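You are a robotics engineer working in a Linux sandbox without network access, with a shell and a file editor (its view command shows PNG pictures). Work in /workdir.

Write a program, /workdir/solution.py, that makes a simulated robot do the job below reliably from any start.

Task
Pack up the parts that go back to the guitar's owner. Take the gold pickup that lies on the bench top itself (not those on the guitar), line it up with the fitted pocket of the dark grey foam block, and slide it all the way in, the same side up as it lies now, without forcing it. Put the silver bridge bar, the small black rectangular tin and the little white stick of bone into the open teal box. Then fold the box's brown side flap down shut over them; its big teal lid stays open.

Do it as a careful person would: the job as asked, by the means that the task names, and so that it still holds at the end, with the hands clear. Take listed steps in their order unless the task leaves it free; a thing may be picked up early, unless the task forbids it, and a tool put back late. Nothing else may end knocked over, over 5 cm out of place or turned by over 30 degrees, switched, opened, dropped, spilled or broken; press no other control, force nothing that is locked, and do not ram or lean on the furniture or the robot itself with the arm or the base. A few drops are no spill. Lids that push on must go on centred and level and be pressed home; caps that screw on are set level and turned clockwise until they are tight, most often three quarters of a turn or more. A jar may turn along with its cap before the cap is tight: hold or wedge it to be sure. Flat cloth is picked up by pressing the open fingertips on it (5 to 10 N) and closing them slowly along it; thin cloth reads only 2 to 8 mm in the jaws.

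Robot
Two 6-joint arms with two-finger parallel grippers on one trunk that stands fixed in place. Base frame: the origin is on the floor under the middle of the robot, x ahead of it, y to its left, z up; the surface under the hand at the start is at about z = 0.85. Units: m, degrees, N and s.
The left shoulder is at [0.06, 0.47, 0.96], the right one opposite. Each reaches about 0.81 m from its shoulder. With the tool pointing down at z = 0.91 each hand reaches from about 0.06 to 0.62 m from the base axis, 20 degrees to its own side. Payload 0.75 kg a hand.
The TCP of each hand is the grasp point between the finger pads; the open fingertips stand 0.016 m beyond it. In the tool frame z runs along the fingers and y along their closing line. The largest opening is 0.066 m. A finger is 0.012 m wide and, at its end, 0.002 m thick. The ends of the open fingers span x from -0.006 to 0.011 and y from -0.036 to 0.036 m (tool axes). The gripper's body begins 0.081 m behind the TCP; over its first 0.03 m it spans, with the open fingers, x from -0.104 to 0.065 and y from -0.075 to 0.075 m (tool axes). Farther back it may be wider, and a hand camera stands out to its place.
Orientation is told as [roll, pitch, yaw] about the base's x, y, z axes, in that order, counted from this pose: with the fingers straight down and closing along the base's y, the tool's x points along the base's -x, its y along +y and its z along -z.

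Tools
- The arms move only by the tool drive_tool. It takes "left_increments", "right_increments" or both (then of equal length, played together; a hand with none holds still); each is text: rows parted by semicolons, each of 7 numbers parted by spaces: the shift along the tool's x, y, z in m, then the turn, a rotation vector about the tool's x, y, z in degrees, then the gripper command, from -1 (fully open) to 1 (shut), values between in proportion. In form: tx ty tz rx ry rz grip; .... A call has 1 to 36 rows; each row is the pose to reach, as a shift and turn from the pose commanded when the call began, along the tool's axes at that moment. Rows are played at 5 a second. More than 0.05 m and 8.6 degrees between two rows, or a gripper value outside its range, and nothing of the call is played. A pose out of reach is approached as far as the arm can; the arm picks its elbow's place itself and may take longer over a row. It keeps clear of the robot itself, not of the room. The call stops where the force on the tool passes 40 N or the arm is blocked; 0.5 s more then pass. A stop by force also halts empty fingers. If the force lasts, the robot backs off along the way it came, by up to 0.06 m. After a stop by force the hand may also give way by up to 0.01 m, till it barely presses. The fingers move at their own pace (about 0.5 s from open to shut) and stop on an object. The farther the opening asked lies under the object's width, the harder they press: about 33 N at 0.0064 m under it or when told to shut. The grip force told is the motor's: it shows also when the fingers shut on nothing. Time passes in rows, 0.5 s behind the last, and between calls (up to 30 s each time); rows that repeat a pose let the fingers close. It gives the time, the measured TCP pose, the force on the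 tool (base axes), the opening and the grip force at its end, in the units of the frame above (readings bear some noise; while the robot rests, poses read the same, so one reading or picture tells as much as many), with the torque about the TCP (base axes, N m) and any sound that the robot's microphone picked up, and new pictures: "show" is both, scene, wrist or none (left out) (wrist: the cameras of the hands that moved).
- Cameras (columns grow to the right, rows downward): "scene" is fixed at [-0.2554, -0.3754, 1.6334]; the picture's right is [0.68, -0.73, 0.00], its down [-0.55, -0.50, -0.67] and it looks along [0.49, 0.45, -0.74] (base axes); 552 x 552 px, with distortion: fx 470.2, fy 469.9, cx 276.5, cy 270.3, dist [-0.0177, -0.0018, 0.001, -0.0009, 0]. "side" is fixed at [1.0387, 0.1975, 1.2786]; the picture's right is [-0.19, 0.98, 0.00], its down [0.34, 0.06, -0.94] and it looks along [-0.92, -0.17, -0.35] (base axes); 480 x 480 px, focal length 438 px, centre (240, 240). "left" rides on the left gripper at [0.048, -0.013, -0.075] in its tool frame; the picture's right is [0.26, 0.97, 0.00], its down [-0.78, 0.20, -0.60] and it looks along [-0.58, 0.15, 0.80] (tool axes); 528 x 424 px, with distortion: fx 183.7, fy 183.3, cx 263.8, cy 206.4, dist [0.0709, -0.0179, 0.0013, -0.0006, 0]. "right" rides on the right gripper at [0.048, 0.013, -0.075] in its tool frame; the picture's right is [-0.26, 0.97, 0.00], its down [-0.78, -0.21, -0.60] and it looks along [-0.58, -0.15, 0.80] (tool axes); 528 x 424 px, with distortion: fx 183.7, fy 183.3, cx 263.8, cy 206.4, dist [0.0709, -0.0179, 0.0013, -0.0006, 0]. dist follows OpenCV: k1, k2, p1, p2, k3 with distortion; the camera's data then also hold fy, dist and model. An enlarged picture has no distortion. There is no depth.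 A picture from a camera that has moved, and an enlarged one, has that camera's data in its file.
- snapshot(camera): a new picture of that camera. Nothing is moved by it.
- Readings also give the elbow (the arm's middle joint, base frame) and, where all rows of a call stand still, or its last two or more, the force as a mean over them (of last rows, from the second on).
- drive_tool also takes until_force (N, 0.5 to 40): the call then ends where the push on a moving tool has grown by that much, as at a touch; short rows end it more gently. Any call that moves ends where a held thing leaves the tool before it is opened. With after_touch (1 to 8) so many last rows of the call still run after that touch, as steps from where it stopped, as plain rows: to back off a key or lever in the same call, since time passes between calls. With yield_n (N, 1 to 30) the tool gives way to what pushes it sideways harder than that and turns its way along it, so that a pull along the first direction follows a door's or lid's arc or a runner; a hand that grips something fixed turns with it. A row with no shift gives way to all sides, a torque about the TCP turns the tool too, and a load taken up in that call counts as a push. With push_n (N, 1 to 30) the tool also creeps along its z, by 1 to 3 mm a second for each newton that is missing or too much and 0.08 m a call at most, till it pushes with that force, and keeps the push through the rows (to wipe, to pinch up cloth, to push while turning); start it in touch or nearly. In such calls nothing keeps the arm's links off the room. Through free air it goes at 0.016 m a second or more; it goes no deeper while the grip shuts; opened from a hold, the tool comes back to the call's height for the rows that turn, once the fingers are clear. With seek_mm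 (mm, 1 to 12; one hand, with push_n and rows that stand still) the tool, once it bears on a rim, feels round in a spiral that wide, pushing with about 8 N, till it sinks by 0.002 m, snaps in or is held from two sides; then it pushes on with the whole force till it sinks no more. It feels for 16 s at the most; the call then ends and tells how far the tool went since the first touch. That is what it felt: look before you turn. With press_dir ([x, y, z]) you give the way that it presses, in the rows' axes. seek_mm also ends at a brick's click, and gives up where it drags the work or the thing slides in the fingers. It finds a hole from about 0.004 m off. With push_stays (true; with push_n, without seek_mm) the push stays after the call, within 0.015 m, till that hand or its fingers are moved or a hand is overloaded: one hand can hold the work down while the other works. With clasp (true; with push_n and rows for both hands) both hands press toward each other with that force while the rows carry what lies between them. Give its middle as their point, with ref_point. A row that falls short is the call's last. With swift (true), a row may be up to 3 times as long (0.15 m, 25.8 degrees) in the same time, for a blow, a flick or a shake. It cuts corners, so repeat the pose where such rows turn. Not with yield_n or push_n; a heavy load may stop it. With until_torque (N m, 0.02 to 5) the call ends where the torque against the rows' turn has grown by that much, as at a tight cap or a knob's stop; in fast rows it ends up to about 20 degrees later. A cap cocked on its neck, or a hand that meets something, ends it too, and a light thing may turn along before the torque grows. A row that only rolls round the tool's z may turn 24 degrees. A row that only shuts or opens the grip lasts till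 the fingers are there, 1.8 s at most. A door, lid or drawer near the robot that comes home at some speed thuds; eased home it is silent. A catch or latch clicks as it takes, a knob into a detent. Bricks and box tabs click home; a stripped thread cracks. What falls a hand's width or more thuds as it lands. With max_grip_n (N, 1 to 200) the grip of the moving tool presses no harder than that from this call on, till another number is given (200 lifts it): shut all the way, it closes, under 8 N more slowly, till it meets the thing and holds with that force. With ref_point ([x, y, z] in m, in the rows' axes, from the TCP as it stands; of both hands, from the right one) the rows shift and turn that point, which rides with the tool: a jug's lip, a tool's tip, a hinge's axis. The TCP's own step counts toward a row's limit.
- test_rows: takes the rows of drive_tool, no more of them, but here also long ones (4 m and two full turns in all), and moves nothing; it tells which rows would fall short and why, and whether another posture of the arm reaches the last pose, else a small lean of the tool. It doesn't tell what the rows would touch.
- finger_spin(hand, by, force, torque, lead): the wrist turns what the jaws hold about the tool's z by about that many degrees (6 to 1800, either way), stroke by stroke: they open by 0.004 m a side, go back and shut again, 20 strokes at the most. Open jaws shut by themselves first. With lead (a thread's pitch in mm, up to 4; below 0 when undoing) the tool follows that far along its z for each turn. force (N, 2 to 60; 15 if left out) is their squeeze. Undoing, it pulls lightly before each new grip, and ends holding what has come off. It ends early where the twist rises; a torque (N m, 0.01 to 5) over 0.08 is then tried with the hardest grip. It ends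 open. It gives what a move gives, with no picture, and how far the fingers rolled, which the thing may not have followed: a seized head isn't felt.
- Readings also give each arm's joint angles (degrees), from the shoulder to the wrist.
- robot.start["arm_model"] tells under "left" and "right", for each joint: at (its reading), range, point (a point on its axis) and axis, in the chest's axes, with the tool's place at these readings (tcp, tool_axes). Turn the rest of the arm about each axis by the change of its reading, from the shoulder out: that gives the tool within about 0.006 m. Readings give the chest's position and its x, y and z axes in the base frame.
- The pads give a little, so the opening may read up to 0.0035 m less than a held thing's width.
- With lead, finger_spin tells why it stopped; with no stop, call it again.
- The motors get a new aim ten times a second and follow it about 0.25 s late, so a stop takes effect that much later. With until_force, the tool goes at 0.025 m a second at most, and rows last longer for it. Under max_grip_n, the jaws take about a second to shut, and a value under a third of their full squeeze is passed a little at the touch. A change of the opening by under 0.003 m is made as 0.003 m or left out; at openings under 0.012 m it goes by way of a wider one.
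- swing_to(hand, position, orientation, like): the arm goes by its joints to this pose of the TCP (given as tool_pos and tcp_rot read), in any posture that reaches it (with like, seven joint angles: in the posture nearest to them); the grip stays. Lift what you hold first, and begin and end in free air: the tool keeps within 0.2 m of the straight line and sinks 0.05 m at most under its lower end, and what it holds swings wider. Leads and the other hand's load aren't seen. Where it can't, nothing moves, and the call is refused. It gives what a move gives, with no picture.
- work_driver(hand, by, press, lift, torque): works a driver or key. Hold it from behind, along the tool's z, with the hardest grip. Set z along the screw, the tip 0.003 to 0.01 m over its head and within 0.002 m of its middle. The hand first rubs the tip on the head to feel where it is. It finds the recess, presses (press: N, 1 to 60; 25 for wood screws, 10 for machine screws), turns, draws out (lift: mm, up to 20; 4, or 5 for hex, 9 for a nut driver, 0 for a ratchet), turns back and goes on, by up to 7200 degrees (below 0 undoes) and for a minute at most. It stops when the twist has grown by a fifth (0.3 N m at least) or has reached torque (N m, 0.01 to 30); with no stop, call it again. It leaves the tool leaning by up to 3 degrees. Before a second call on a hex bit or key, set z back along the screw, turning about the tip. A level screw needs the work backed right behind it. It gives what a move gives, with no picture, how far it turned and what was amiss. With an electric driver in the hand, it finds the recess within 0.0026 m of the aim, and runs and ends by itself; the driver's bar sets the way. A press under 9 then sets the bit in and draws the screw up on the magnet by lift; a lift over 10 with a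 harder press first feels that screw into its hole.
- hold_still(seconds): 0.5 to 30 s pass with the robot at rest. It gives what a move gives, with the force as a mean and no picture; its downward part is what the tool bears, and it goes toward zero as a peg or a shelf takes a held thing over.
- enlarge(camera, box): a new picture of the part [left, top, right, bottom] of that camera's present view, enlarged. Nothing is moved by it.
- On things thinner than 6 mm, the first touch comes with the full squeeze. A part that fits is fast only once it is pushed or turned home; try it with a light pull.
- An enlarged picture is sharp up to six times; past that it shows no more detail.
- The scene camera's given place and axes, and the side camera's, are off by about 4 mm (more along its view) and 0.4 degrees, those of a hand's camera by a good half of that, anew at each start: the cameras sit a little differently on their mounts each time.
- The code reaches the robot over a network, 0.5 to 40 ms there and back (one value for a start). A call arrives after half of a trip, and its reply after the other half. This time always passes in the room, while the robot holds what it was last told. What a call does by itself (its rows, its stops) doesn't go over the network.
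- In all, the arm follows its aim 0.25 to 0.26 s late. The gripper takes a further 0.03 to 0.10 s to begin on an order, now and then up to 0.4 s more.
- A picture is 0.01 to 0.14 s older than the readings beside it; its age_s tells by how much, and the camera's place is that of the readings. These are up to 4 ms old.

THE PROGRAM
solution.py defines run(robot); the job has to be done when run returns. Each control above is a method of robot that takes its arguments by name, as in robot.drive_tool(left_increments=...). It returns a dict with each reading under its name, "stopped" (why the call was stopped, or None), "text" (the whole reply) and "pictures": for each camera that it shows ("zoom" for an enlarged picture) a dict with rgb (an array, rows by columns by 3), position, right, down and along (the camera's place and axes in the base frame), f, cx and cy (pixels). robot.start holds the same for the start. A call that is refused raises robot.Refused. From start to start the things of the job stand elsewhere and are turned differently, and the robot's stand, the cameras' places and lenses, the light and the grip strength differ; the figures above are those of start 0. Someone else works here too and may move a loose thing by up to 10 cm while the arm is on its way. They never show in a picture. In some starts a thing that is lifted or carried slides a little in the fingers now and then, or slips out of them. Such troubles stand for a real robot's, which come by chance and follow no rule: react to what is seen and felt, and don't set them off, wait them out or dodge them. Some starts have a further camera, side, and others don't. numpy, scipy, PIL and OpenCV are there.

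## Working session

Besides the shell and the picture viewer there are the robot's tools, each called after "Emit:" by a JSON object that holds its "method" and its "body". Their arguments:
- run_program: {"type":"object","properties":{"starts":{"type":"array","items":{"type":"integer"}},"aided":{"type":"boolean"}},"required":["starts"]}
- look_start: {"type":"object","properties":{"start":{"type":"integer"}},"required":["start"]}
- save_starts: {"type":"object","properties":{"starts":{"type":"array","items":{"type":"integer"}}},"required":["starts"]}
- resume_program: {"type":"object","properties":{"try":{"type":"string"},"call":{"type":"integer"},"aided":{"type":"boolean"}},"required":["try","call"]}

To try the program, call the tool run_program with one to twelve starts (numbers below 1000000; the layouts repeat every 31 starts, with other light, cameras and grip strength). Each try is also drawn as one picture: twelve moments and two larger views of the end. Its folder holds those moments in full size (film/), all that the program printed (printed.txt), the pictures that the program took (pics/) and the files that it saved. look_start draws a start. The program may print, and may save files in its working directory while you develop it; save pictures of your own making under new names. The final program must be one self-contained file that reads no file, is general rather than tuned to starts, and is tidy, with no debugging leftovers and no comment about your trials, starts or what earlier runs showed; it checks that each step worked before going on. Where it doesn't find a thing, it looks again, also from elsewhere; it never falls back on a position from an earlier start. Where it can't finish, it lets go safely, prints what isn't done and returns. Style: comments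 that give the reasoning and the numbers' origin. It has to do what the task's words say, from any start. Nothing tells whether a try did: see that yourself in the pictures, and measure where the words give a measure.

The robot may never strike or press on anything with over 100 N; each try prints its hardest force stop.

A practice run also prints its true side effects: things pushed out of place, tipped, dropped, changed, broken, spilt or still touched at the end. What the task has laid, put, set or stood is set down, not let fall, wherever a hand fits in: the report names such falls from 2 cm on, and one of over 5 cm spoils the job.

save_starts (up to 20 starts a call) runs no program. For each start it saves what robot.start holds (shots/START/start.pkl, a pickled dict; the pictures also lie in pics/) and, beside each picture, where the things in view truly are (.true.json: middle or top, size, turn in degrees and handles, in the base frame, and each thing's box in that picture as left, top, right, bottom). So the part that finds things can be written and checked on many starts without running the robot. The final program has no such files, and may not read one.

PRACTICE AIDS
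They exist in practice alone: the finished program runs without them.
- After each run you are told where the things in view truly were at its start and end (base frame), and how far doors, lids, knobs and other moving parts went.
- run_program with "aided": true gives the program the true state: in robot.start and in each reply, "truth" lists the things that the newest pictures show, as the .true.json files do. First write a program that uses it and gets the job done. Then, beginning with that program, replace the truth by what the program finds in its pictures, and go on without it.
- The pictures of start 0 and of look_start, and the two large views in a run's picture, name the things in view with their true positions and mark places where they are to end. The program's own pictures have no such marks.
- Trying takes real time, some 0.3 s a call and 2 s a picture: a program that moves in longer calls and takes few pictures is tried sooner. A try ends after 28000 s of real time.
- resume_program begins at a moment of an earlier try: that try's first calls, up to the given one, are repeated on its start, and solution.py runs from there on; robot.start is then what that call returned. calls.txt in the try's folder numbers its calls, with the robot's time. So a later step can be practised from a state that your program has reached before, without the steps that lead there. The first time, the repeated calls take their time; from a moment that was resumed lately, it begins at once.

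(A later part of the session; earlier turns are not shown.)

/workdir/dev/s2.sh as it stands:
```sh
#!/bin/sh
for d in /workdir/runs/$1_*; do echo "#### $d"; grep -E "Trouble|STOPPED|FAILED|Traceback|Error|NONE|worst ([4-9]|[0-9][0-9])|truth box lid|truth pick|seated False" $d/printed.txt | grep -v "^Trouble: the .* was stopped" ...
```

Emit:
{"method": "run_program", "body": {"starts": [3131,3132,3133,3134,3135,3136,3138,3139,3142,3143,3144,3146], "aided": true}}

```text
start 3131: the program ran to its end; ended at 335 s after 181 calls; force stops 0; side effects: none; picture: runs/055_start3131/film.png
truly, at the start (base frame, m): new neck pickup middle [0.253, 0.374, 0.865], turned 48.0 degrees; foam tray pocket top [0.384, 0.226, 0.854], turned -59.0 degrees; nickel guitar bridge middle [0.252, -0.301, 0.857], turned -176.0 degrees; pickup box top [0.289, -0.027, 0.853], turned 157.0 degrees; pick tin middle [0.375, -0.262, 0.854], turned -57.0 degrees; bone nut blank middle [0.41, -0.191, 0.854], turned 82.0 degrees; box flap middle [0.365, -0.059, 0.932], turned to 126.0 degrees (shut 0.0, open 170.0); box lid middle [0.248, -0.121, 0.974], turned to 118.2 degrees (shut 0.0, open 175.0); pickup box middle [0.289, -0.027, 0.878], turned 157.0 degrees; foam tray middle [0.387, 0.229, 0.862], turned -59.0 degrees; pick tin lid middle [0.374, -0.262, 0.86], turned to -0.0 degrees (shut 0.0, open 120.0); gold control knob middle [0.498, 0.172, 0.857], turned -90.0 degrees; gold control knob middle [0.502, -0.065, 0.857], turned -90.0 degrees; guitar pick middle [0.496, -0.25, 0.851], turned -80.0 degrees; gold control knob middle [0.52, 0.21, 0.857], turned -90.0 degrees; guitar pick middle [0.496, -0.321, 0.851], turned 40.0 degrees
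truly, at the end (base frame, m): new neck pickup middle [0.386, 0.235, 0.869], turned 121.0 degrees; foam tray pocket top [0.385, 0.235, 0.854], turned -59.0 degrees; nickel guitar bridge middle [0.297, 0.003, 0.86], turned -22.0 degrees; pickup box top [0.288, -0.026, 0.853], turned 157.0 degrees; pick tin middle [0.304, -0.045, 0.857], turned 67.0 degrees; bone nut blank middle [0.267, -0.03, 0.857], turned -113.0 degrees; box flap middle [0.32, -0.039, 0.907], turned to -0.0 degrees (shut 0.0, open 170.0); felt oil dauber middle [0.51, 0.43, 0.877], turned -55.0 degrees; soldering block middle [0.52, -0.485, 0.859], turned -90.0 degrees; felt polishing block middle [0.525, 0.515, 0.864], turned -114.0 degrees; foam tray middle [0.388, 0.237, 0.862], turned -59.0 degrees; guitar pick middle [0.496, -0.321, 0.851], turned 40.0 degrees; box lid middle [0.248, -0.121, 0.974], turned to 118.4 degrees (shut 0.0, open 175.0); oil pad tin middle [0.53, 0.61, 0.856], turned -90.0 degrees; brass wool tip cleaner middle [0.55, -0.67, 0.863], turned -90.0 degrees; guitar pick middle [0.496, -0.25, 0.851], turned -80.0 degrees
truly, parts that move: box flap turns from 0 (shut) to 170 (open) degrees: 126 at the start, -0 to 126.1 on the way, -0 at the end; box lid turns from 0 (shut) to 175 (open) degrees: 118.2 at the start, 118.2 to 118.4 on the way, 118.4 at the end; pick tin lid turns from 0 (shut) to 120 (open) degrees: -0 at the start, -0 to -0 on the way, -0 at the end; neck tone pot shaft turns from 0 (shut) to 300 (open) degrees: 95 at the start, 95 to 95 on the way, 95 at the end; vibrato arm turns from 0 (shut) to 130 (open) degrees: 0 at the start, 0 to 0 on the way, 0 at the end

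start 3132: the program ran to its end; ended at 342 s after 190 calls; force stops 0; side effects: none; picture: runs/055_start3132/film.png
truly, at the start (base frame, m): new neck pickup middle [0.298, 0.399, 0.865], turned 63.0 degrees; foam tray pocket top [0.338, 0.171, 0.854], turned -145.0 degrees; nickel guitar bridge middle [0.262, -0.156, 0.857], turned 96.0 degrees; pickup box top [0.391, -0.04, 0.853], turned -12.0 degrees; pick tin middle [0.402, -0.279, 0.854], turned -133.0 degrees; bone nut blank middle [0.342, -0.334, 0.854], turned -139.0 degrees; box flap middle [0.31, -0.023, 0.932], turned to 126.0 degrees (shut 0.0, open 170.0); box lid middle [0.413, 0.061, 0.974], turned to 118.2 degrees (shut 0.0, open 175.0); pick tin lid middle [0.402, -0.279, 0.86], turned to -0.0 degrees (shut 0.0, open 120.0); pickup box middle [0.391, -0.04, 0.878], turned -12.0 degrees; foam tray middle [0.341, 0.169, 0.862], turned -145.0 degrees; guitar pick middle [0.496, -0.25, 0.851], turned -80.0 degrees; gold control knob middle [0.502, -0.065, 0.857], turned -90.0 degrees; guitar pick middle [0.496, -0.321, 0.851], turned 40.0 degrees; gold control knob middle [0.498, 0.172, 0.857], turned -90.0 degrees; gold control knob middle [0.52, 0.21, 0.857], turned -90.0 degrees
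truly, at the end (base frame, m): new neck pickup middle [0.34, 0.178, 0.869], turned -144.0 degrees; foam tray pocket top [0.34, 0.178, 0.854], turned -145.0 degrees; nickel guitar bridge middle [0.406, -0.005, 0.86], turned 166.0 degrees; pickup box top [0.393, -0.039, 0.853], turned -12.0 degrees; pick tin middle [0.408, -0.056, 0.857], turned -101.0 degrees; bone nut blank middle [0.371, -0.043, 0.857], turned -105.0 degrees; box flap middle [0.36, -0.032, 0.907], turned to -0.0 degrees (shut 0.0, open 170.0); felt oil dauber middle [0.51, 0.43, 0.877], turned -55.0 degrees; felt polishing block middle [0.525, 0.515, 0.864], turned -114.0 degrees; soldering block middle [0.52, -0.485, 0.859], turned -90.0 degrees; guitar pick middle [0.496, -0.321, 0.851], turned 40.0 degrees; foam tray middle [0.343, 0.176, 0.862], turned -145.0 degrees; brass wool tip cleaner middle [0.55, -0.67, 0.863], turned -90.0 degrees; gold control knob middle [0.535, 0.28, 0.857], turned -90.0 degrees; guitar pick middle [0.496, -0.25, 0.851], turned -80.0 degrees; guitar pick middle [0.592, -0.379, 0.853], turned 110.0 degrees
truly, parts that move: box flap turns from 0 (shut) to 170 (open) degrees: 126 at the start, -0 to 126 on the way, -0 at the end; box lid turns from 0 (shut) to 175 (open) degrees: 118.2 at the start, 118.2 to 118.4 on the way, 118.4 at the end; pick tin lid turns from 0 (shut) to 120 (open) degrees: -0 at the start, -0 to 0.2 on the way, -0 at the end; neck tone pot shaft turns from 0 (shut) to 300 (open) degrees: 95 at the start, 95 to 95 on the way, 95 at the end; vibrato arm turns from 0 (shut) to 130 (open) degrees: 0 at the start, 0 to 0 on the way, 0 at the end

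start 3133: the program ran to its end; ended at 313 s after 177 calls; force stops 0; side effects: none; picture: runs/055_start3133/film.png
truly, at the start (base frame, m): new neck pickup middle [0.313, 0.28, 0.865], turned -53.0 degrees; foam tray pocket top [0.348, 0.118, 0.854], turned -128.0 degrees; nickel guitar bridge middle [0.334, -0.249, 0.857], turned -88.0 degrees; pickup box top [0.341, -0.05, 0.853], turned 90.0 degrees; pick tin middle [0.489, -0.204, 0.854], turned -25.0 degrees; bone nut blank middle [0.345, -0.325, 0.854], turned 21.0 degrees; box flap middle [0.342, -0.133, 0.932], turned to 126.0 degrees (shut 0.0, open 170.0); box lid middle [0.239, -0.051, 0.974], turned to 118.2 degrees (shut 0.0, open 175.0); foam tray middle [0.351, 0.117, 0.862], turned -128.0 degrees; pickup box middle [0.341, -0.05, 0.878], turned 90.0 degrees; guitar pick middle [0.546, -0.321, 0.851], turned 40.0 degrees; pick tin lid middle [0.489, -0.205, 0.86], turned to -0.0 degrees (shut 0.0, open 120.0); guitar pick middle [0.546, -0.25, 0.851], turned -80.0 degrees; soldering block middle [0.57, -0.485, 0.859], turned -90.0 degrees; guitar pick middle [0.642, -0.38, 0.853], turned 110.0 degrees; alcohol pad dish middle [0.665, -0.29, 0.858], turned -90.0 degrees
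truly, at the end (base frame, m): new neck pickup middle [0.34, 0.117, 0.869], turned -127.0 degrees; foam tray pocket top [0.341, 0.117, 0.854], turned -127.0 degrees; nickel guitar bridge middle [0.345, -0.024, 0.86], turned 0.0 degrees; pickup box top [0.342, -0.049, 0.853], turned 90.0 degrees; pick tin middle [0.361, -0.07, 0.857], turned 89.0 degrees; bone nut blank middle [0.321, -0.061, 0.857], turned 92.0 degrees; box flap middle [0.343, -0.084, 0.907], turned to -0.0 degrees (shut 0.0, open 170.0); felt oil dauber middle [0.56, 0.43, 0.877], turned -55.0 degrees; soldering block middle [0.57, -0.485, 0.859], turned -90.0 degrees; felt polishing block middle [0.575, 0.515, 0.864], turned -114.0 degrees; guitar pick middle [0.546, -0.321, 0.851], turned 40.0 degrees; oil pad tin middle [0.58, 0.61, 0.856], turned -90.0 degrees
truly, parts that move: box flap turns from 0 (shut) to 170 (open) degrees: 126 at the start, -0 to 126 on the way, -0 at the end; box lid turns from 0 (shut) to 175 (open) degrees: 118.2 at the start, 118.2 to 118.4 on the way, 118.4 at the end; pick tin lid turns from 0 (shut) to 120 (open) degrees: -0 at the start, -0 to -0 on the way, -0 at the end; neck tone pot shaft turns from 0 (shut) to 300 (open) degrees: 95 at the start, 95 to 95 on the way, 95 at the end; vibrato arm turns from 0 (shut) to 130 (open) degrees: 0 at the start, 0 to 0 on the way, 0 at the end

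start 3134: the program ran to its end; ended at 346 s after 189 calls; force stops 0; side effects: none; picture: runs/055_start3134/film.png
truly, at the start (base frame, m): new neck pickup middle [0.256, 0.257, 0.865], turned 105.0 degrees; foam tray pocket top [0.266, 0.091, 0.854], turned -20.0 degrees; nickel guitar bridge middle [0.302, -0.191, 0.857], turned 62.0 degrees; pickup box top [0.417, -0.07, 0.853], turned -90.0 degrees; pick tin middle [0.44, -0.278, 0.854], turned 76.0 degrees; bone nut blank middle [0.392, -0.338, 0.854], turned 97.0 degrees; box flap middle [0.416, 0.013, 0.932], turned to 126.0 degrees (shut 0.0, open 170.0); foam tray middle [0.266, 0.095, 0.862], turned -20.0 degrees; pickup box middle [0.417, -0.07, 0.878], turned -90.0 degrees; box lid middle [0.519, -0.07, 0.974], turned to 118.2 degrees (shut 0.0, open 175.0); gold control knob middle [0.498, 0.172, 0.857], turned -90.0 degrees; gold control knob middle [0.502, -0.065, 0.857], turned -90.0 degrees; pick tin lid middle [0.441, -0.278, 0.86], turned to -0.0 degrees (shut 0.0, open 120.0); gold control knob middle [0.52, 0.21, 0.857], turned -90.0 degrees; guitar pick middle [0.496, -0.25, 0.851], turned -80.0 degrees; guitar pick middle [0.496, -0.321, 0.851], turned 40.0 degrees
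truly, at the end (base frame, m): new neck pickup middle [0.261, 0.098, 0.869], turned 161.0 degrees; foam tray pocket top [0.261, 0.098, 0.854], turned -20.0 degrees; nickel guitar bridge middle [0.413, -0.044, 0.86], turned 180.0 degrees; pickup box top [0.416, -0.073, 0.853], turned -90.0 degrees; pick tin middle [0.436, -0.093, 0.857], turned -90.0 degrees; bone nut blank middle [0.395, -0.08, 0.857], turned 89.0 degrees; box flap middle [0.415, -0.039, 0.907], turned to -0.0 degrees (shut 0.0, open 170.0); soldering block middle [0.52, -0.485, 0.859], turned -90.0 degrees; guitar pick middle [0.496, -0.321, 0.851], turned 40.0 degrees; brass wool tip cleaner middle [0.55, -0.67, 0.863], turned -90.0 degrees; gold control knob middle [0.535, 0.28, 0.857], turned -90.0 degrees; gold guitar bridge middle [0.505, 0.745, 0.857], turned -76.0 degrees; guitar pick middle [0.496, -0.25, 0.851], turned -80.0 degrees; guitar pick middle [0.592, -0.379, 0.853], turned 110.0 degrees
truly, parts that move: box flap turns from 0 (shut) to 170 (open) degrees: 126 at the start, -0 to 126.1 on the way, -0 at the end; box lid turns from 0 (shut) to 175 (open) degrees: 118.2 at the start, 118.2 to 118.5 on the way, 118.5 at the end; pick tin lid turns from 0 (shut) to 120 (open) degrees: -0 at the start, -0 to -0 on the way, -0 at the end; neck tone pot shaft turns from 0 (shut) to 300 (open) degrees: 95 at the start, 95 to 95 on the way, 95 at the end; vibrato arm turns from 0 (shut) to 130 (open) degrees: 0 at the start, 0 to 0 on the way, 0 at the end; neck volume pot shaft turns from 0 (shut) to 300 (open) degrees: 150 at the start, 150 to 150 on the way, 150 at the end

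start 3135: the program ran to its end; ended at 328 s after 185 calls; force stops 0; side effects: none; picture: runs/055_start3135/film.png
truly, at the start (base frame, m): new neck pickup middle [0.248, 0.404, 0.865], turned 49.0 degrees; foam tray pocket top [0.288, 0.283, 0.854], turned -86.0 degrees; nickel guitar bridge middle [0.287, -0.323, 0.857], turned -124.0 degrees; pickup box top [0.37, 0.044, 0.853], turned 43.0 degrees; pick tin middle [0.409, -0.212, 0.854], turned -113.0 degrees; bone nut blank middle [0.397, -0.266, 0.854], turned -157.0 degrees; box flap middle [0.31, -0.013, 0.932], turned to 126.0 degrees (shut 0.0, open 170.0); box lid middle [0.3, 0.119, 0.974], turned to 118.2 degrees (shut 0.0, open 175.0); pick tin lid middle [0.408, -0.212, 0.86], turned to -0.0 degrees (shut 0.0, open 120.0); pickup box middle [0.37, 0.044, 0.878], turned 43.0 degrees; guitar pick middle [0.496, -0.2, 0.851], turned -80.0 degrees; guitar pick middle [0.496, -0.271, 0.851], turned 40.0 degrees; foam tray middle [0.292, 0.284, 0.862], turned -86.0 degrees; gold control knob middle [0.502, -0.015, 0.857], turned -90.0 degrees; gold control knob middle [0.498, 0.222, 0.857], turned -90.0 degrees; alcohol pad dish middle [0.615, -0.24, 0.858], turned -90.0 degrees
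truly, at the end (base frame, m): new neck pickup middle [0.294, 0.289, 0.869], turned -86.0 degrees; foam tray pocket top [0.295, 0.289, 0.854], turned -86.0 degrees; nickel guitar bridge middle [0.398, 0.068, 0.86], turned 132.0 degrees; pickup box top [0.369, 0.044, 0.853], turned 43.0 degrees; pick tin middle [0.388, 0.034, 0.857], turned -138.0 degrees; bone nut blank middle [0.359, 0.065, 0.857], turned -140.0 degrees; box flap middle [0.345, 0.02, 0.907], turned to -0.0 degrees (shut 0.0, open 170.0); foam tray middle [0.299, 0.29, 0.862], turned -86.0 degrees; felt oil dauber middle [0.51, 0.48, 0.877], turned -55.0 degrees; soldering block middle [0.52, -0.435, 0.859], turned -90.0 degrees; felt polishing block middle [0.525, 0.565, 0.864], turned -114.0 degrees; box lid middle [0.3, 0.12, 0.974], turned to 118.3 degrees (shut 0.0, open 175.0); brass wool tip cleaner middle [0.55, -0.62, 0.863], turned -90.0 degrees; guitar pick middle [0.496, -0.271, 0.851], turned 40.0 degrees; oil pad tin middle [0.53, 0.66, 0.856], turned -90.0 degrees; gold control knob middle [0.535, 0.33, 0.857], turned -90.0 degrees
truly, parts that move: box flap turns from 0 (shut) to 170 (open) degrees: 126 at the start, -0 to 126 on the way, -0 at the end; box lid turns from 0 (shut) to 175 (open) degrees: 118.2 at the start, 118.2 to 118.3 on the way, 118.3 at the end; pick tin lid turns from 0 (shut) to 120 (open) degrees: -0 at the start, -0 to -0 on the way, -0 at the end; neck tone pot shaft turns from 0 (shut) to 300 (open) degrees: 95 at the start, 95 to 95 on the way, 95 at the end; vibrato arm turns from 0 (shut) to 130 (open) degrees: 0 at the start, 0 to 0 on the way, 0 at the end

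start 3136: the program ran to its end; ended at 296 s after 174 calls; force stops 0; side effects: none; picture: runs/055_start3136/film.png
truly, at the start (base frame, m): new neck pickup middle [0.398, 0.344, 0.865], turned -67.0 degrees; foam tray pocket top [0.308, 0.194, 0.854], turned -59.0 degrees; nickel guitar bridge middle [0.338, -0.24, 0.857], turned 96.0 degrees; pickup box top [0.319, -0.092, 0.853], turned 68.0 degrees; pick tin middle [0.388, -0.218, 0.854], turned 31.0 degrees; bone nut blank middle [0.42, -0.329, 0.854], turned 35.0 degrees; box flap middle [0.288, -0.169, 0.932], turned to 126.0 degrees (shut 0.0, open 170.0); box lid middle [0.224, -0.054, 0.974], turned to 118.2 degrees (shut 0.0, open 175.0); pickup box middle [0.319, -0.092, 0.878], turned 68.0 degrees; foam tray middle [0.311, 0.197, 0.862], turned -59.0 degrees; gold control knob middle [0.502, -0.065, 0.857], turned -90.0 degrees; gold control knob middle [0.498, 0.172, 0.857], turned -90.0 degrees; pick tin lid middle [0.388, -0.219, 0.86], turned to -0.0 degrees (shut 0.0, open 120.0); gold control knob middle [0.52, 0.21, 0.857], turned -90.0 degrees; guitar pick middle [0.496, -0.321, 0.851], turned 40.0 degrees; guitar pick middle [0.496, -0.25, 0.851], turned -80.0 degrees
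truly, at the end (base frame, m): new neck pickup middle [0.31, 0.202, 0.869], turned -59.0 degrees; foam tray pocket top [0.31, 0.201, 0.854], turned -59.0 degrees; nickel guitar bridge middle [0.324, -0.062, 0.86], turned 158.0 degrees; pickup box top [0.321, -0.089, 0.853], turned 68.0 degrees; pick tin middle [0.334, -0.108, 0.857], turned 70.0 degrees; bone nut blank middle [0.289, -0.091, 0.857], turned 70.0 degrees; box flap middle [0.309, -0.121, 0.907], turned to -0.0 degrees (shut 0.0, open 170.0); felt oil dauber middle [0.51, 0.43, 0.877], turned -55.0 degrees; felt polishing block middle [0.525, 0.515, 0.864], turned -114.0 degrees; soldering block middle [0.52, -0.485, 0.859], turned -90.0 degrees; foam tray middle [0.313, 0.204, 0.862], turned -59.0 degrees; oil pad tin middle [0.53, 0.61, 0.856], turned -90.0 degrees; guitar pick middle [0.496, -0.321, 0.851], turned 40.0 degrees; brass wool tip cleaner middle [0.55, -0.67, 0.863], turned -90.0 degrees; guitar pick middle [0.496, -0.25, 0.851], turned -80.0 degrees; gold control knob middle [0.535, 0.28, 0.857], turned -90.0 degrees
truly, parts that move: box flap turns from 0 (shut) to 170 (open) degrees: 126 at the start, -0 to 126 on the way, -0 at the end; box lid turns from 0 (shut) to 175 (open) degrees: 118.2 at the start, 118.2 to 118.4 on the way, 118.4 at the end; pick tin lid turns from 0 (shut) to 120 (open) degrees: -0 at the start, -0 to -0 on the way, -0 at the end; neck tone pot shaft turns from 0 (shut) to 300 (open) degrees: 95 at the start, 95 to 95 on the way, 95 at the end

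start 3138: the program ran to its end; ended at 507 s after 306 calls; force stops 0; side effects: none; picture: runs/055_start3138/film.png
truly, at the start (base frame, m): new neck pickup middle [0.405, 0.253, 0.865], turned 32.0 degrees; foam tray pocket top [0.41, 0.122, 0.854], turned 156.0 degrees; nickel guitar bridge middle [0.423, -0.329, 0.857], turned 44.0 degrees; pickup box top [0.413, -0.083, 0.853], turned 64.0 degrees; pick tin middle [0.44, -0.212, 0.854], turned -13.0 degrees; bone nut blank middle [0.506, -0.445, 0.854], turned 14.0 degrees; box flap middle [0.377, -0.157, 0.932], turned to 126.0 degrees (shut 0.0, open 170.0); box lid middle [0.321, -0.037, 0.974], turned to 118.2 degrees (shut 0.0, open 175.0); foam tray middle [0.41, 0.118, 0.862], turned 156.0 degrees; pickup box middle [0.413, -0.083, 0.878], turned 64.0 degrees; pick tin lid middle [0.44, -0.213, 0.86], turned to -0.0 degrees (shut 0.0, open 120.0); gold control knob middle [0.548, 0.122, 0.857], turned -90.0 degrees; gold control knob middle [0.552, -0.115, 0.857], turned -90.0 degrees; gold control knob middle [0.57, 0.16, 0.857], turned -90.0 degrees; guitar pick middle [0.546, -0.3, 0.851], turned -80.0 degrees; gold control knob middle [0.585, 0.23, 0.857], turned -90.0 degrees
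truly, at the end (base frame, m): new neck pickup middle [0.406, 0.131, 0.869], turned 157.0 degrees; foam tray pocket top [0.406, 0.13, 0.854], turned 157.0 degrees; nickel guitar bridge middle [0.437, -0.053, 0.86], turned -25.0 degrees; pickup box top [0.42, -0.074, 0.853], turned 65.0 degrees; pick tin middle [0.432, -0.096, 0.857], turned -119.0 degrees; bone nut blank middle [0.395, -0.079, 0.857], turned 67.0 degrees; box flap middle [0.405, -0.105, 0.907], turned to -0.0 degrees (shut 0.0, open 170.0); felt oil dauber middle [0.56, 0.38, 0.877], turned -55.0 degrees; soldering block middle [0.57, -0.535, 0.859], turned -90.0 degrees; felt polishing block middle [0.575, 0.465, 0.864], turned -114.0 degrees; guitar pick middle [0.546, -0.371, 0.851], turned 40.0 degrees; oil pad tin middle [0.58, 0.56, 0.856], turned -90.0 degrees; guitar pick middle [0.546, -0.3, 0.851], turned -80.0 degrees
truly, parts that move: box flap turns from 0 (shut) to 170 (open) degrees: 126 at the start, -0 to 126.1 on the way, -0 at the end; box lid turns from 0 (shut) to 175 (open) degrees: 118.2 at the start, 118.2 to 118.8 on the way, 118.8 at the end; pick tin lid turns from 0 (shut) to 120 (open) degrees: -0 at the start, -0 to 0.7 on the way, -0 at the end; neck tone pot shaft turns from 0 (shut) to 300 (open) degrees: 95 at the start, 95 to 95 on the way, 95 at the end; vibrato arm turns from 0 (shut) to 130 (open) degrees: 0 at the start, 0 to 0 on the way, 0 at the end

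start 3139: the program ran to its end; ended at 341 s after 188 calls; force stops 0; side effects: none; picture: runs/055_start3139/film.png
truly, at the start (base frame, m): new neck pickup middle [0.287, 0.367, 0.865], turned 84.0 degrees; foam tray pocket top [0.326, 0.236, 0.854], turned -9.0 degrees; nickel guitar bridge middle [0.423, -0.272, 0.857], turned -86.0 degrees; pickup box top [0.371, -0.01, 0.853], turned -121.0 degrees; pick tin middle [0.498, -0.36, 0.854], turned -86.0 degrees; bone nut blank middle [0.467, -0.193, 0.854], turned 35.0 degrees; box flap middle [0.412, 0.061, 0.932], turned to 126.0 degrees (shut 0.0, open 170.0); box lid middle [0.459, -0.063, 0.974], turned to 118.2 degrees (shut 0.0, open 175.0); pickup box middle [0.371, -0.01, 0.878], turned -121.0 degrees; foam tray middle [0.326, 0.24, 0.862], turned -9.0 degrees; gold control knob middle [0.552, -0.065, 0.857], turned -90.0 degrees; gold control knob middle [0.548, 0.172, 0.857], turned -90.0 degrees; guitar pick middle [0.546, -0.25, 0.851], turned -80.0 degrees; gold control knob middle [0.57, 0.21, 0.857], turned -90.0 degrees; pick tin lid middle [0.497, -0.36, 0.86], turned to -0.0 degrees (shut 0.0, open 120.0); guitar pick middle [0.546, -0.321, 0.851], turned 40.0 degrees
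truly, at the end (base frame, m): new neck pickup middle [0.333, 0.228, 0.869], turned -9.0 degrees; foam tray pocket top [0.332, 0.229, 0.854], turned -9.0 degrees; nickel guitar bridge middle [0.384, 0.016, 0.86], turned 150.0 degrees; pick tin middle [0.384, -0.03, 0.857], turned -120.0 degrees; bone nut blank middle [0.349, -0.009, 0.857], turned 59.0 degrees; box flap middle [0.388, 0.019, 0.907], turned to -0.0 degrees (shut 0.0, open 170.0); foam tray middle [0.331, 0.233, 0.862], turned -9.0 degrees; felt oil dauber middle [0.56, 0.43, 0.877], turned -55.0 degrees; soldering block middle [0.57, -0.485, 0.859], turned -90.0 degrees; oil pad tin middle [0.58, 0.61, 0.856], turned -90.0 degrees; guitar pick middle [0.546, -0.321, 0.851], turned 40.0 degrees
truly, parts that move: box flap turns from 0 (shut) to 170 (open) degrees: 126 at the start, -0 to 126.1 on the way, -0 at the end; box lid turns from 0 (shut) to 175 (open) degrees: 118.2 at the start, 118.2 to 118.4 on the way, 118.4 at the end; pick tin lid turns from 0 (shut) to 120 (open) degrees: -0 at the start, -0 to -0 on the way, -0 at the end; neck tone pot shaft turns from 0 (shut) to 300 (open) degrees: 95 at the start, 95 to 95 on the way, 95 at the end

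start 3142: the program ran to its end; ended at 321 s after 180 calls; force stops 0; side effects: none; picture: runs/055_start3142/film.png
truly, at the start (base frame, m): new neck pickup middle [0.418, 0.422, 0.865], turned 16.0 degrees; foam tray pocket top [0.325, 0.161, 0.854], turned 63.0 degrees; nickel guitar bridge middle [0.373, -0.357, 0.857], turned -100.0 degrees; pickup box top [0.404, -0.103, 0.853], turned 132.0 degrees; pick tin middle [0.463, -0.273, 0.854], turned -50.0 degrees; bone nut blank middle [0.47, -0.363, 0.854], turned 111.0 degrees; box flap middle [0.459, -0.164, 0.932], turned to 126.0 degrees (shut 0.0, open 170.0); box lid middle [0.327, -0.171, 0.974], turned to 118.2 degrees (shut 0.0, open 175.0); pick tin lid middle [0.463, -0.273, 0.86], turned to -0.0 degrees (shut 0.0, open 120.0); foam tray middle [0.321, 0.162, 0.862], turned 63.0 degrees; pickup box middle [0.404, -0.103, 0.878], turned 132.0 degrees; guitar pick middle [0.546, -0.25, 0.851], turned -80.0 degrees; guitar pick middle [0.546, -0.321, 0.851], turned 40.0 degrees; gold control knob middle [0.552, -0.065, 0.857], turned -90.0 degrees; alcohol pad dish middle [0.665, -0.29, 0.858], turned -90.0 degrees; gold control knob middle [0.548, 0.172, 0.857], turned -90.0 degrees
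truly, at the end (base frame, m): new neck pickup middle [0.323, 0.169, 0.869], turned 63.0 degrees; foam tray pocket top [0.324, 0.168, 0.854], turned 63.0 degrees; nickel guitar bridge middle [0.424, -0.078, 0.86], turned 132.0 degrees; pick tin middle [0.409, -0.125, 0.857], turned 42.0 degrees; bone nut blank middle [0.382, -0.095, 0.857], turned -138.0 degrees; box flap middle [0.427, -0.125, 0.907], turned to -0.0 degrees (shut 0.0, open 170.0); box lid middle [0.327, -0.168, 0.974], turned to 118.4 degrees (shut 0.0, open 175.0); felt oil dauber middle [0.56, 0.43, 0.877], turned -55.0 degrees; soldering block middle [0.57, -0.485, 0.859], turned -90.0 degrees; foam tray middle [0.32, 0.169, 0.862], turned 63.0 degrees; felt polishing block middle [0.575, 0.515, 0.864], turned -114.0 degrees; guitar pick middle [0.546, -0.321, 0.851], turned 40.0 degrees; oil pad tin middle [0.58, 0.61, 0.856], turned -90.0 degrees
truly, parts that move: box flap turns from 0 (shut) to 170 (open) degrees: 126 at the start, -0 to 126.1 on the way, -0 at the end; box lid turns from 0 (shut) to 175 (open) degrees: 118.2 at the start, 118.2 to 118.4 on the way, 118.4 at the end; pick tin lid turns from 0 (shut) to 120 (open) degrees: -0 at the start, -0 to -0 on the way, -0 at the end; neck tone pot shaft turns from 0 (shut) to 300 (open) degrees: 95 at the start, 95 to 95 on the way, 95 at the end; bridge tone pot shaft turns from 0 (shut) to 300 (open) degrees: 205 at the start, 205 to 205 on the way, 205 at the end; vibrato arm turns from 0 (shut) to 130 (open) degrees: 0 at the start, 0 to 0 on the way, 0 at the end; vibrato rocker turns from -2 (shut) to 12 (open) degrees: -0 at the start, -0 to -0 on the way, -0 at the end

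start 3143: the program ran to its end; ended at 380 s after 196 calls; force stops 1, the hardest at 40 N; side effects: none; picture: runs/055_start3143/film.png
truly, at the start (base frame, m): new neck pickup middle [0.266, 0.209, 0.865], turned 17.0 degrees; foam tray pocket top [0.362, 0.076, 0.854], turned 25.0 degrees; nickel guitar bridge middle [0.273, -0.31, 0.857], turned -113.0 degrees; pickup box top [0.374, -0.117, 0.853], turned -166.0 degrees; pick tin middle [0.403, -0.288, 0.854], turned -137.0 degrees; bone nut blank middle [0.451, -0.456, 0.854], turned 148.0 degrees; box flap middle [0.454, -0.097, 0.932], turned to 126.0 degrees (shut 0.0, open 170.0); foam tray middle [0.36, 0.079, 0.862], turned 25.0 degrees; box lid middle [0.398, -0.217, 0.974], turned to 118.2 degrees (shut 0.0, open 175.0); pickup box middle [0.374, -0.117, 0.878], turned -166.0 degrees; gold control knob middle [0.498, 0.122, 0.857], turned -90.0 degrees; gold control knob middle [0.502, -0.115, 0.857], turned -90.0 degrees; pick tin lid middle [0.403, -0.288, 0.86], turned to -0.0 degrees (shut 0.0, open 120.0); gold control knob middle [0.52, 0.16, 0.857], turned -90.0 degrees; gold control knob middle [0.535, 0.23, 0.857], turned -90.0 degrees; tone link middle [0.647, 0.098, 0.905]
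truly, at the end (base frame, m): new neck pickup middle [0.367, 0.085, 0.869], turned 25.0 degrees; foam tray pocket top [0.366, 0.084, 0.854], turned 25.0 degrees; nickel guitar bridge middle [0.389, -0.109, 0.86], turned 105.0 degrees; pickup box top [0.362, -0.121, 0.853], turned -165.0 degrees; pick tin middle [0.359, -0.153, 0.857], turned -169.0 degrees; bone nut blank middle [0.347, -0.107, 0.857], turned 15.0 degrees; box flap middle [0.395, -0.111, 0.907], turned to -0.0 degrees (shut 0.0, open 170.0); box lid middle [0.389, -0.22, 0.974], turned to 118.4 degrees (shut 0.0, open 175.0); felt oil dauber middle [0.51, 0.38, 0.877], turned -55.0 degrees; felt polishing block middle [0.525, 0.465, 0.864], turned -114.0 degrees; soldering block middle [0.52, -0.535, 0.859], turned -90.0 degrees; guitar pick middle [0.496, -0.371, 0.851], turned 40.0 degrees; oil pad tin middle [0.53, 0.56, 0.856], turned -90.0 degrees; guitar pick middle [0.496, -0.3, 0.851], turned -80.0 degrees; gold guitar bridge middle [0.505, 0.695, 0.857], turned -76.0 degrees; pick tin lid middle [0.358, -0.152, 0.863], turned to -0.0 degrees (shut 0.0, open 120.0)
truly, parts that move: box flap turns from 0 (shut) to 170 (open) degrees: 126 at the start, -0 to 129.9 on the way, -0 at the end; box lid turns from 0 (shut) to 175 (open) degrees: 118.2 at the start, 118.2 to 118.4 on the way, 118.4 at the end; pick tin lid turns from 0 (shut) to 120 (open) degrees: -0 at the start, -0 to -0 on the way, -0 at the end; neck tone pot shaft turns from 0 (shut) to 300 (open) degrees: 95 at the start, 95 to 95 on the way, 95 at the end; vibrato arm turns from 0 (shut) to 130 (open) degrees: 0 at the start, 0 to 0 on the way, 0 at the end; vibrato rocker turns from -2 (shut) to 12 (open) degrees: -0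 at the start, -0 to -0 on the way, -0 at the end; bridge tone pot shaft turns from 0 (shut) to 300 (open) degrees: 205 at the start, 205 to 205 on the way, 205 at the end

start 3144: the program ran to its end; ended at 368 s after 182 calls; force stops 0; side effects: none; picture: runs/055_start3144/film.png
truly, at the start (base frame, m): new neck pickup middle [0.43, 0.276, 0.865], turned -119.0 degrees; foam tray pocket top [0.423, 0.048, 0.854], turned 112.0 degrees; nickel guitar bridge middle [0.447, -0.222, 0.857], turned 132.0 degrees; pickup box top [0.326, -0.129, 0.853], turned -172.0 degrees; pick tin middle [0.468, -0.414, 0.854], turned -2.0 degrees; bone nut blank middle [0.449, -0.325, 0.854], turned -39.0 degrees; box flap middle [0.408, -0.117, 0.932], turned to 126.0 degrees (shut 0.0, open 170.0); box lid middle [0.341, -0.231, 0.974], turned to 118.2 degrees (shut 0.0, open 175.0); foam tray middle [0.42, 0.046, 0.862], turned 112.0 degrees; pickup box middle [0.326, -0.129, 0.878], turned -172.0 degrees; pick tin lid middle [0.468, -0.415, 0.86], turned to -0.0 degrees (shut 0.0, open 120.0); gold control knob middle [0.548, 0.122, 0.857], turned -90.0 degrees; guitar pick middle [0.546, -0.3, 0.851], turned -80.0 degrees; guitar pick middle [0.546, -0.371, 0.851], turned 40.0 degrees; gold control knob middle [0.57, 0.16, 0.857], turned -90.0 degrees; gold control knob middle [0.552, -0.115, 0.857], turned -90.0 degrees
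truly, at the end (base frame, m): new neck pickup middle [0.427, 0.056, 0.869], turned -68.0 degrees; foam tray pocket top [0.427, 0.056, 0.854], turned 112.0 degrees; nickel guitar bridge middle [0.326, -0.098, 0.86], turned 11.0 degrees; pickup box top [0.326, -0.127, 0.853], turned -172.0 degrees; pick tin middle [0.32, -0.157, 0.857], turned -171.0 degrees; bone nut blank middle [0.322, -0.126, 0.857], turned 8.0 degrees; box flap middle [0.36, -0.121, 0.907], turned to -0.0 degrees (shut 0.0, open 170.0); box lid middle [0.341, -0.228, 0.974], turned to 118.4 degrees (shut 0.0, open 175.0); soldering block middle [0.57, -0.535, 0.859], turned -90.0 degrees; felt oil dauber middle [0.56, 0.38, 0.877], turned -55.0 degrees; felt polishing block middle [0.575, 0.465, 0.864], turned -114.0 degrees; guitar pick middle [0.546, -0.371, 0.851], turned 40.0 degrees; oil pad tin middle [0.58, 0.56, 0.856], turned -90.0 degrees; pick tin lid middle [0.32, -0.156, 0.863], turned to -0.0 degrees (shut 0.0, open 120.0); guitar pick middle [0.546, -0.3, 0.851], turned -80.0 degrees
truly, parts that move: box flap turns from 0 (shut) to 170 (open) degrees: 126 at the start, -0 to 126.1 on the way, -0 at the end; box lid turns from 0 (shut) to 175 (open) degrees: 118.2 at the start, 118.2 to 118.4 on the way, 118.4 at the end; pick tin lid turns from 0 (shut) to 120 (open) degrees: -0 at the start, -0 to -0 on the way, -0 at the end; neck tone pot shaft turns from 0 (shut) to 300 (open) degrees: 95 at the start, 95 to 95 on the way, 95 at the end; meter key slides from 0 (shut) to 2 (open) mm: -0 at the start, -0 to -0 on the way, -0 at the end; vibrato arm turns from 0 (shut) to 130 (open) degrees: 0 at the start, 0 to 0 on the way, 0 at the end; vibrato rocker turns from -2 (shut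) to 12 (open) degrees: -0 at the start, -0 to -0 on the way, -0 at the end

start 3146: the program ran to its end; ended at 345 s after 185 calls; force stops 0; side effects: none; picture: runs/055_start3146/film.png
truly, at the start (base frame, m): new neck pickup middle [0.298, 0.31, 0.865], turned -74.0 degrees; foam tray pocket top [0.384, 0.157, 0.854], turned 66.0 degrees; nickel guitar bridge middle [0.344, -0.308, 0.857], turned -141.0 degrees; pickup box top [0.311, -0.153, 0.853], turned -144.0 degrees; pick tin middle [0.427, -0.367, 0.854], turned -163.0 degrees; bone nut blank middle [0.389, -0.443, 0.854], turned -148.0 degrees; box flap middle [0.377, -0.104, 0.932], turned to 126.0 degrees (shut 0.0, open 170.0); felt polishing block middle [0.525, 0.465, 0.864], turned -114.0 degrees; felt oil dauber middle [0.51, 0.38, 0.877], turned -55.0 degrees; box lid middle [0.371, -0.236, 0.974], turned to 118.2 degrees (shut 0.0, open 175.0); oil pad tin middle [0.53, 0.56, 0.856], turned -90.0 degrees; meter key middle [0.642, 0.458, 0.875], slid to -0.0 (shut 0.0, open 0.002); gauss meter middle [0.674, 0.465, 0.863], turned -78.0 degrees; gold guitar bridge middle [0.505, 0.695, 0.857], turned -76.0 degrees; gold control knob middle [0.535, 0.23, 0.857], turned -90.0 degrees; pick tin lid middle [0.427, -0.366, 0.86], turned to -0.0 degrees (shut 0.0, open 120.0)
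truly, at the end (base frame, m): new neck pickup middle [0.381, 0.165, 0.869], turned -114.0 degrees; foam tray pocket top [0.38, 0.165, 0.854], turned 66.0 degrees; nickel guitar bridge middle [0.342, -0.132, 0.86], turned 131.0 degrees; pickup box top [0.311, -0.152, 0.853], turned -144.0 degrees; pick tin middle [0.32, -0.17, 0.857], turned -144.0 degrees; bone nut blank middle [0.289, -0.144, 0.857], turned -144.0 degrees; box flap middle [0.339, -0.131, 0.907], turned to -0.0 degrees (shut 0.0, open 170.0); box lid middle [0.372, -0.235, 0.974], turned to 118.3 degrees (shut 0.0, open 175.0); soldering block middle [0.52, -0.535, 0.859], turned -90.0 degrees; felt oil dauber middle [0.51, 0.38, 0.877], turned -55.0 degrees; felt polishing block middle [0.525, 0.465, 0.864], turned -114.0 degrees; guitar pick middle [0.496, -0.371, 0.851], turned 40.0 degrees; oil pad tin middle [0.53, 0.56, 0.856], turned -90.0 degrees; guitar pick middle [0.496, -0.3, 0.851], turned -80.0 degrees; pick tin lid middle [0.32, -0.17, 0.863], turned to -0.0 degrees (shut 0.0, open 120.0); gold guitar bridge middle [0.505, 0.695, 0.857], turned -76.0 degrees
truly, parts that move: box flap turns from 0 (shut) to 170 (open) degrees: 126 at the start, -0 to 126 on the way, -0 at the end; box lid turns from 0 (shut) to 175 (open) degrees: 118.2 at the start, 118.2 to 118.3 on the way, 118.3 at the end; meter key slides from 0 (shut) to 2 (open) mm: -0 at the start, -0 to -0 on the way, -0 at the end; pick tin lid turns from 0 (shut) to 120 (open) degrees: -0 at the start, -0 to -0 on the way, -0 at the end; neck tone pot shaft turns from 0 (shut) to 300 (open) degrees: 95 at the start, 95 to 95 on the way, 95 at the end; vibrato arm turns from 0 (shut) to 130 (open) degrees: 0 at the start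, 0 to 0 on the way, 0 at the end; vibrato rocker turns from -2 (shut) to 12 (open) degrees: -0 at the start, -0 to -0 on the way, -0 at the end
```

```bash
cd /workdir; dev/s2.sh 055 100 10; grep -h UNDONE runs/055_*/printed.txt | cut -c1-130
```

```text
#### /workdir/runs/055_start3131
  calib [ 0.   0.5 -0.9  1.3  0.7  7.9 -0.9  0. ] worst 6.4
#### /workdir/runs/055_start3132
  [14] t57 l spot pickup NONE
  [17] t69 l spot pickup NONE
  [45] t196 r spot box NONE
#### /workdir/runs/055_start3133
#### /workdir/runs/055_start3134
  [3] sweep scene foam block NONE
  [49] t229 r spot box NONE
#### /workdir/runs/055_start3135
  [48] t223 r spot box NONE
  [54] t280 r spot box NONE
#### /workdir/runs/055_start3136
#### /workdir/runs/055_start3138
Trouble: the flap is not shut.
Trouble: the flap is not shut.
Trouble: the flap is not shut.
Trouble: the flap is not shut.
Trouble: the flap is not shut.
Trouble: the flap is not shut.
Trouble: the flap is not shut.
Trouble: the flap is not shut.
Trouble: the flap is not shut.
Trouble: the flap is not shut.
#### /workdir/runs/055_start3139
#### /workdir/runs/055_start3142
#### /workdir/runs/055_start3143
   STOPPED stopped in row 7 (right hand): the held thing left the tool; the commanded pose is now th
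   STOPPED stopped in row 4 (right hand): the force on the tool passed its limit at 40 N (the readin
#### /workdir/runs/055_start3144
#### /workdir/runs/055_start3146
  [39] t150 r spot bone NONE
  [40] t150 r spot bone NONE
  [41] t155 r spot bone NONE
  calib [ 0.  -9.9 17.8  1.4 -7.7  6.  11.8 -4. ] worst 79.7
UNDONE [] {'pu': ([0.854, 0.884], 0), 'fz': 0.854, 'box flap': -0.0, 'box lid': 118.4, 'pick tin lid': -0.0} t 335.4
UNDONE [] {'pu': ([0.854, 0.884], 0), 'fz': 0.854, 'box flap': -0.0, 'box lid': 118.4, 'pick tin lid': -0.0} t 341.6
UNDONE [] {'pu': ([0.854, 0.884], 0), 'fz': 0.854, 'box flap': -0.0, 'box lid': 118.4, 'pick tin lid': -0.0} t 313.0
UNDONE [] {'pu': ([0.854, 0.884], 0), 'fz': 0.854, 'box flap': -0.0, 'box lid': 118.5, 'pick tin lid': -0.0} t 345.6
UNDONE [] {'pu': ([0.854, 0.884], 0), 'fz': 0.854, 'box flap': -0.0, 'box lid': 118.3, 'pick tin lid': -0.0} t 328.1
UNDONE [] {'pu': ([0.854, 0.884], 0), 'fz': 0.854, 'box flap': -0.0, 'box lid': 118.4, 'pick tin lid': -0.0} t 296.4
UNDONE ['the flap is not shut'] {'pu': ([0.854, 0.884], 0), 'fz': 0.854, 'box flap': -0.0, 'box lid': 118.8, 'pick tin lid': -0.0}
UNDONE [] {'pu': ([0.854, 0.884], 0), 'fz': 0.854, 'box flap': -0.0, 'box lid': 118.4, 'pick tin lid': -0.0} t 341.4
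UNDONE [] {'pu': ([0.854, 0.884], 0), 'fz': 0.854, 'box flap': -0.0, 'box lid': 118.4, 'pick tin lid': -0.0} t 321.0
UNDONE [] {'pu': ([0.854, 0.884], 0), 'fz': 0.854, 'box flap': -0.0, 'box lid': 118.4, 'pick tin lid': -0.0} t 379.8
UNDONE [] {'pu': ([0.854, 0.884], 0), 'fz': 0.854, 'box flap': -0.0, 'box lid': 118.4, 'pick tin lid': -0.0} t 367.7
UNDONE [] {'pu': ([0.854, 0.884], 0), 'fz': 0.854, 'box flap': -0.0, 'box lid': 118.3, 'pick tin lid': -0.0} t 344.8
```

```bash
cd /workdir && ls runs | tail -20 && grep -n -i flap runs/055_start3138/printed.txt | head -60
```

```text
052_start3111
052_start3112
053_start3109
053_start3128
054_start3103
054_start3117
054_start3122
054_start3127
055_start3131
055_start3132
055_start3133
055_start3134
055_start3135
055_start3136
055_start3138
055_start3139
055_start3142
055_start3143
055_start3144
055_start3146
120:== fold_flap [] t 291.9 cpu 37
121:  [58] flap 126.5 126.1 box err [7.1 0.9 0. ] yaw 0.2
126:   truth box flap -0.0
127:  [60] flap 8.0 -0.0 box err [8.6 2.4 0. ] yaw 0.2
128:Trouble: the flap is not shut.
129:  [61] flap 9.2 -0.0 box err [8.6 2.3 0. ] yaw 0.2
133:  [63] flap 7.9 -0.0 box err [8.4 2.9 0. ] yaw 0.6
134:Trouble: the flap is not shut.
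135:  [64] flap 7.5 -0.0 box err [8.8 2.6 0. ] yaw 0.3
139:  [66] flap 8.0 -0.0 box err [8.5 2.2 0. ] yaw 0.4
140:Trouble: the flap is not shut.
141:  [67] flap 8.2 -0.0 box err [7.9 2.3 0. ] yaw 0.4
145:  [69] flap 8.9 -0.0 box err [8.5 2.3 0. ] yaw 0.4
146:Trouble: the flap is not shut.
147:  [70] flap 9.3 -0.0 box err [8.3 2.4 0. ] yaw 0.4
151:  [72] flap 7.7 -0.0 box err [8.  1.7 0. ] yaw 0.6
152:Trouble: the flap is not shut.
153:  [73] flap 8.2 -0.0 box err [8.4 1.8 0. ] yaw 0.5
157:  [75] flap 8.1 -0.0 box err [8.7 2.7 0. ] yaw 0.4
158:Trouble: the flap is not shut.
159:  [76] flap 8.4 -0.0 box err [9.  2.5 0. ] yaw 0.5
163:  [78] flap 7.8 -0.0 box err [8.4 2.1 0. ] yaw -0.4
164:Trouble: the flap is not shut.
165:  [79] flap 8.4 -0.0 box err [8.1 2.  0. ] yaw -0.3
169:  [81] flap 8.6 -0.0 box err [8.6 2.9 0. ] yaw -0.2
170:Trouble: the flap is not shut.
171:  [82] flap 8.6 -0.0 box err [8.7 2.5 0. ] yaw -0.3
175:  [84] flap 8.5 -0.0 box err [8.1 2.8 0. ] yaw -0.2
176:Trouble: the flap is not shut.
177:  [85] flap 8.6 -0.0 box err [8.6 2.7 0. ] yaw -0.3
181:  [87] flap 8.5 -0.0 box err [8.  2.5 0. ] yaw -0.3
182:Trouble: the flap is not shut.
185:UNDONE ['the flap is not shut'] {'pu': ([0.854, 0.884], 0), 'fz': 0.854, 'box flap': -0.0, 'box lid': 118.8, 'pick tin lid': -0.0} t 507.0
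```

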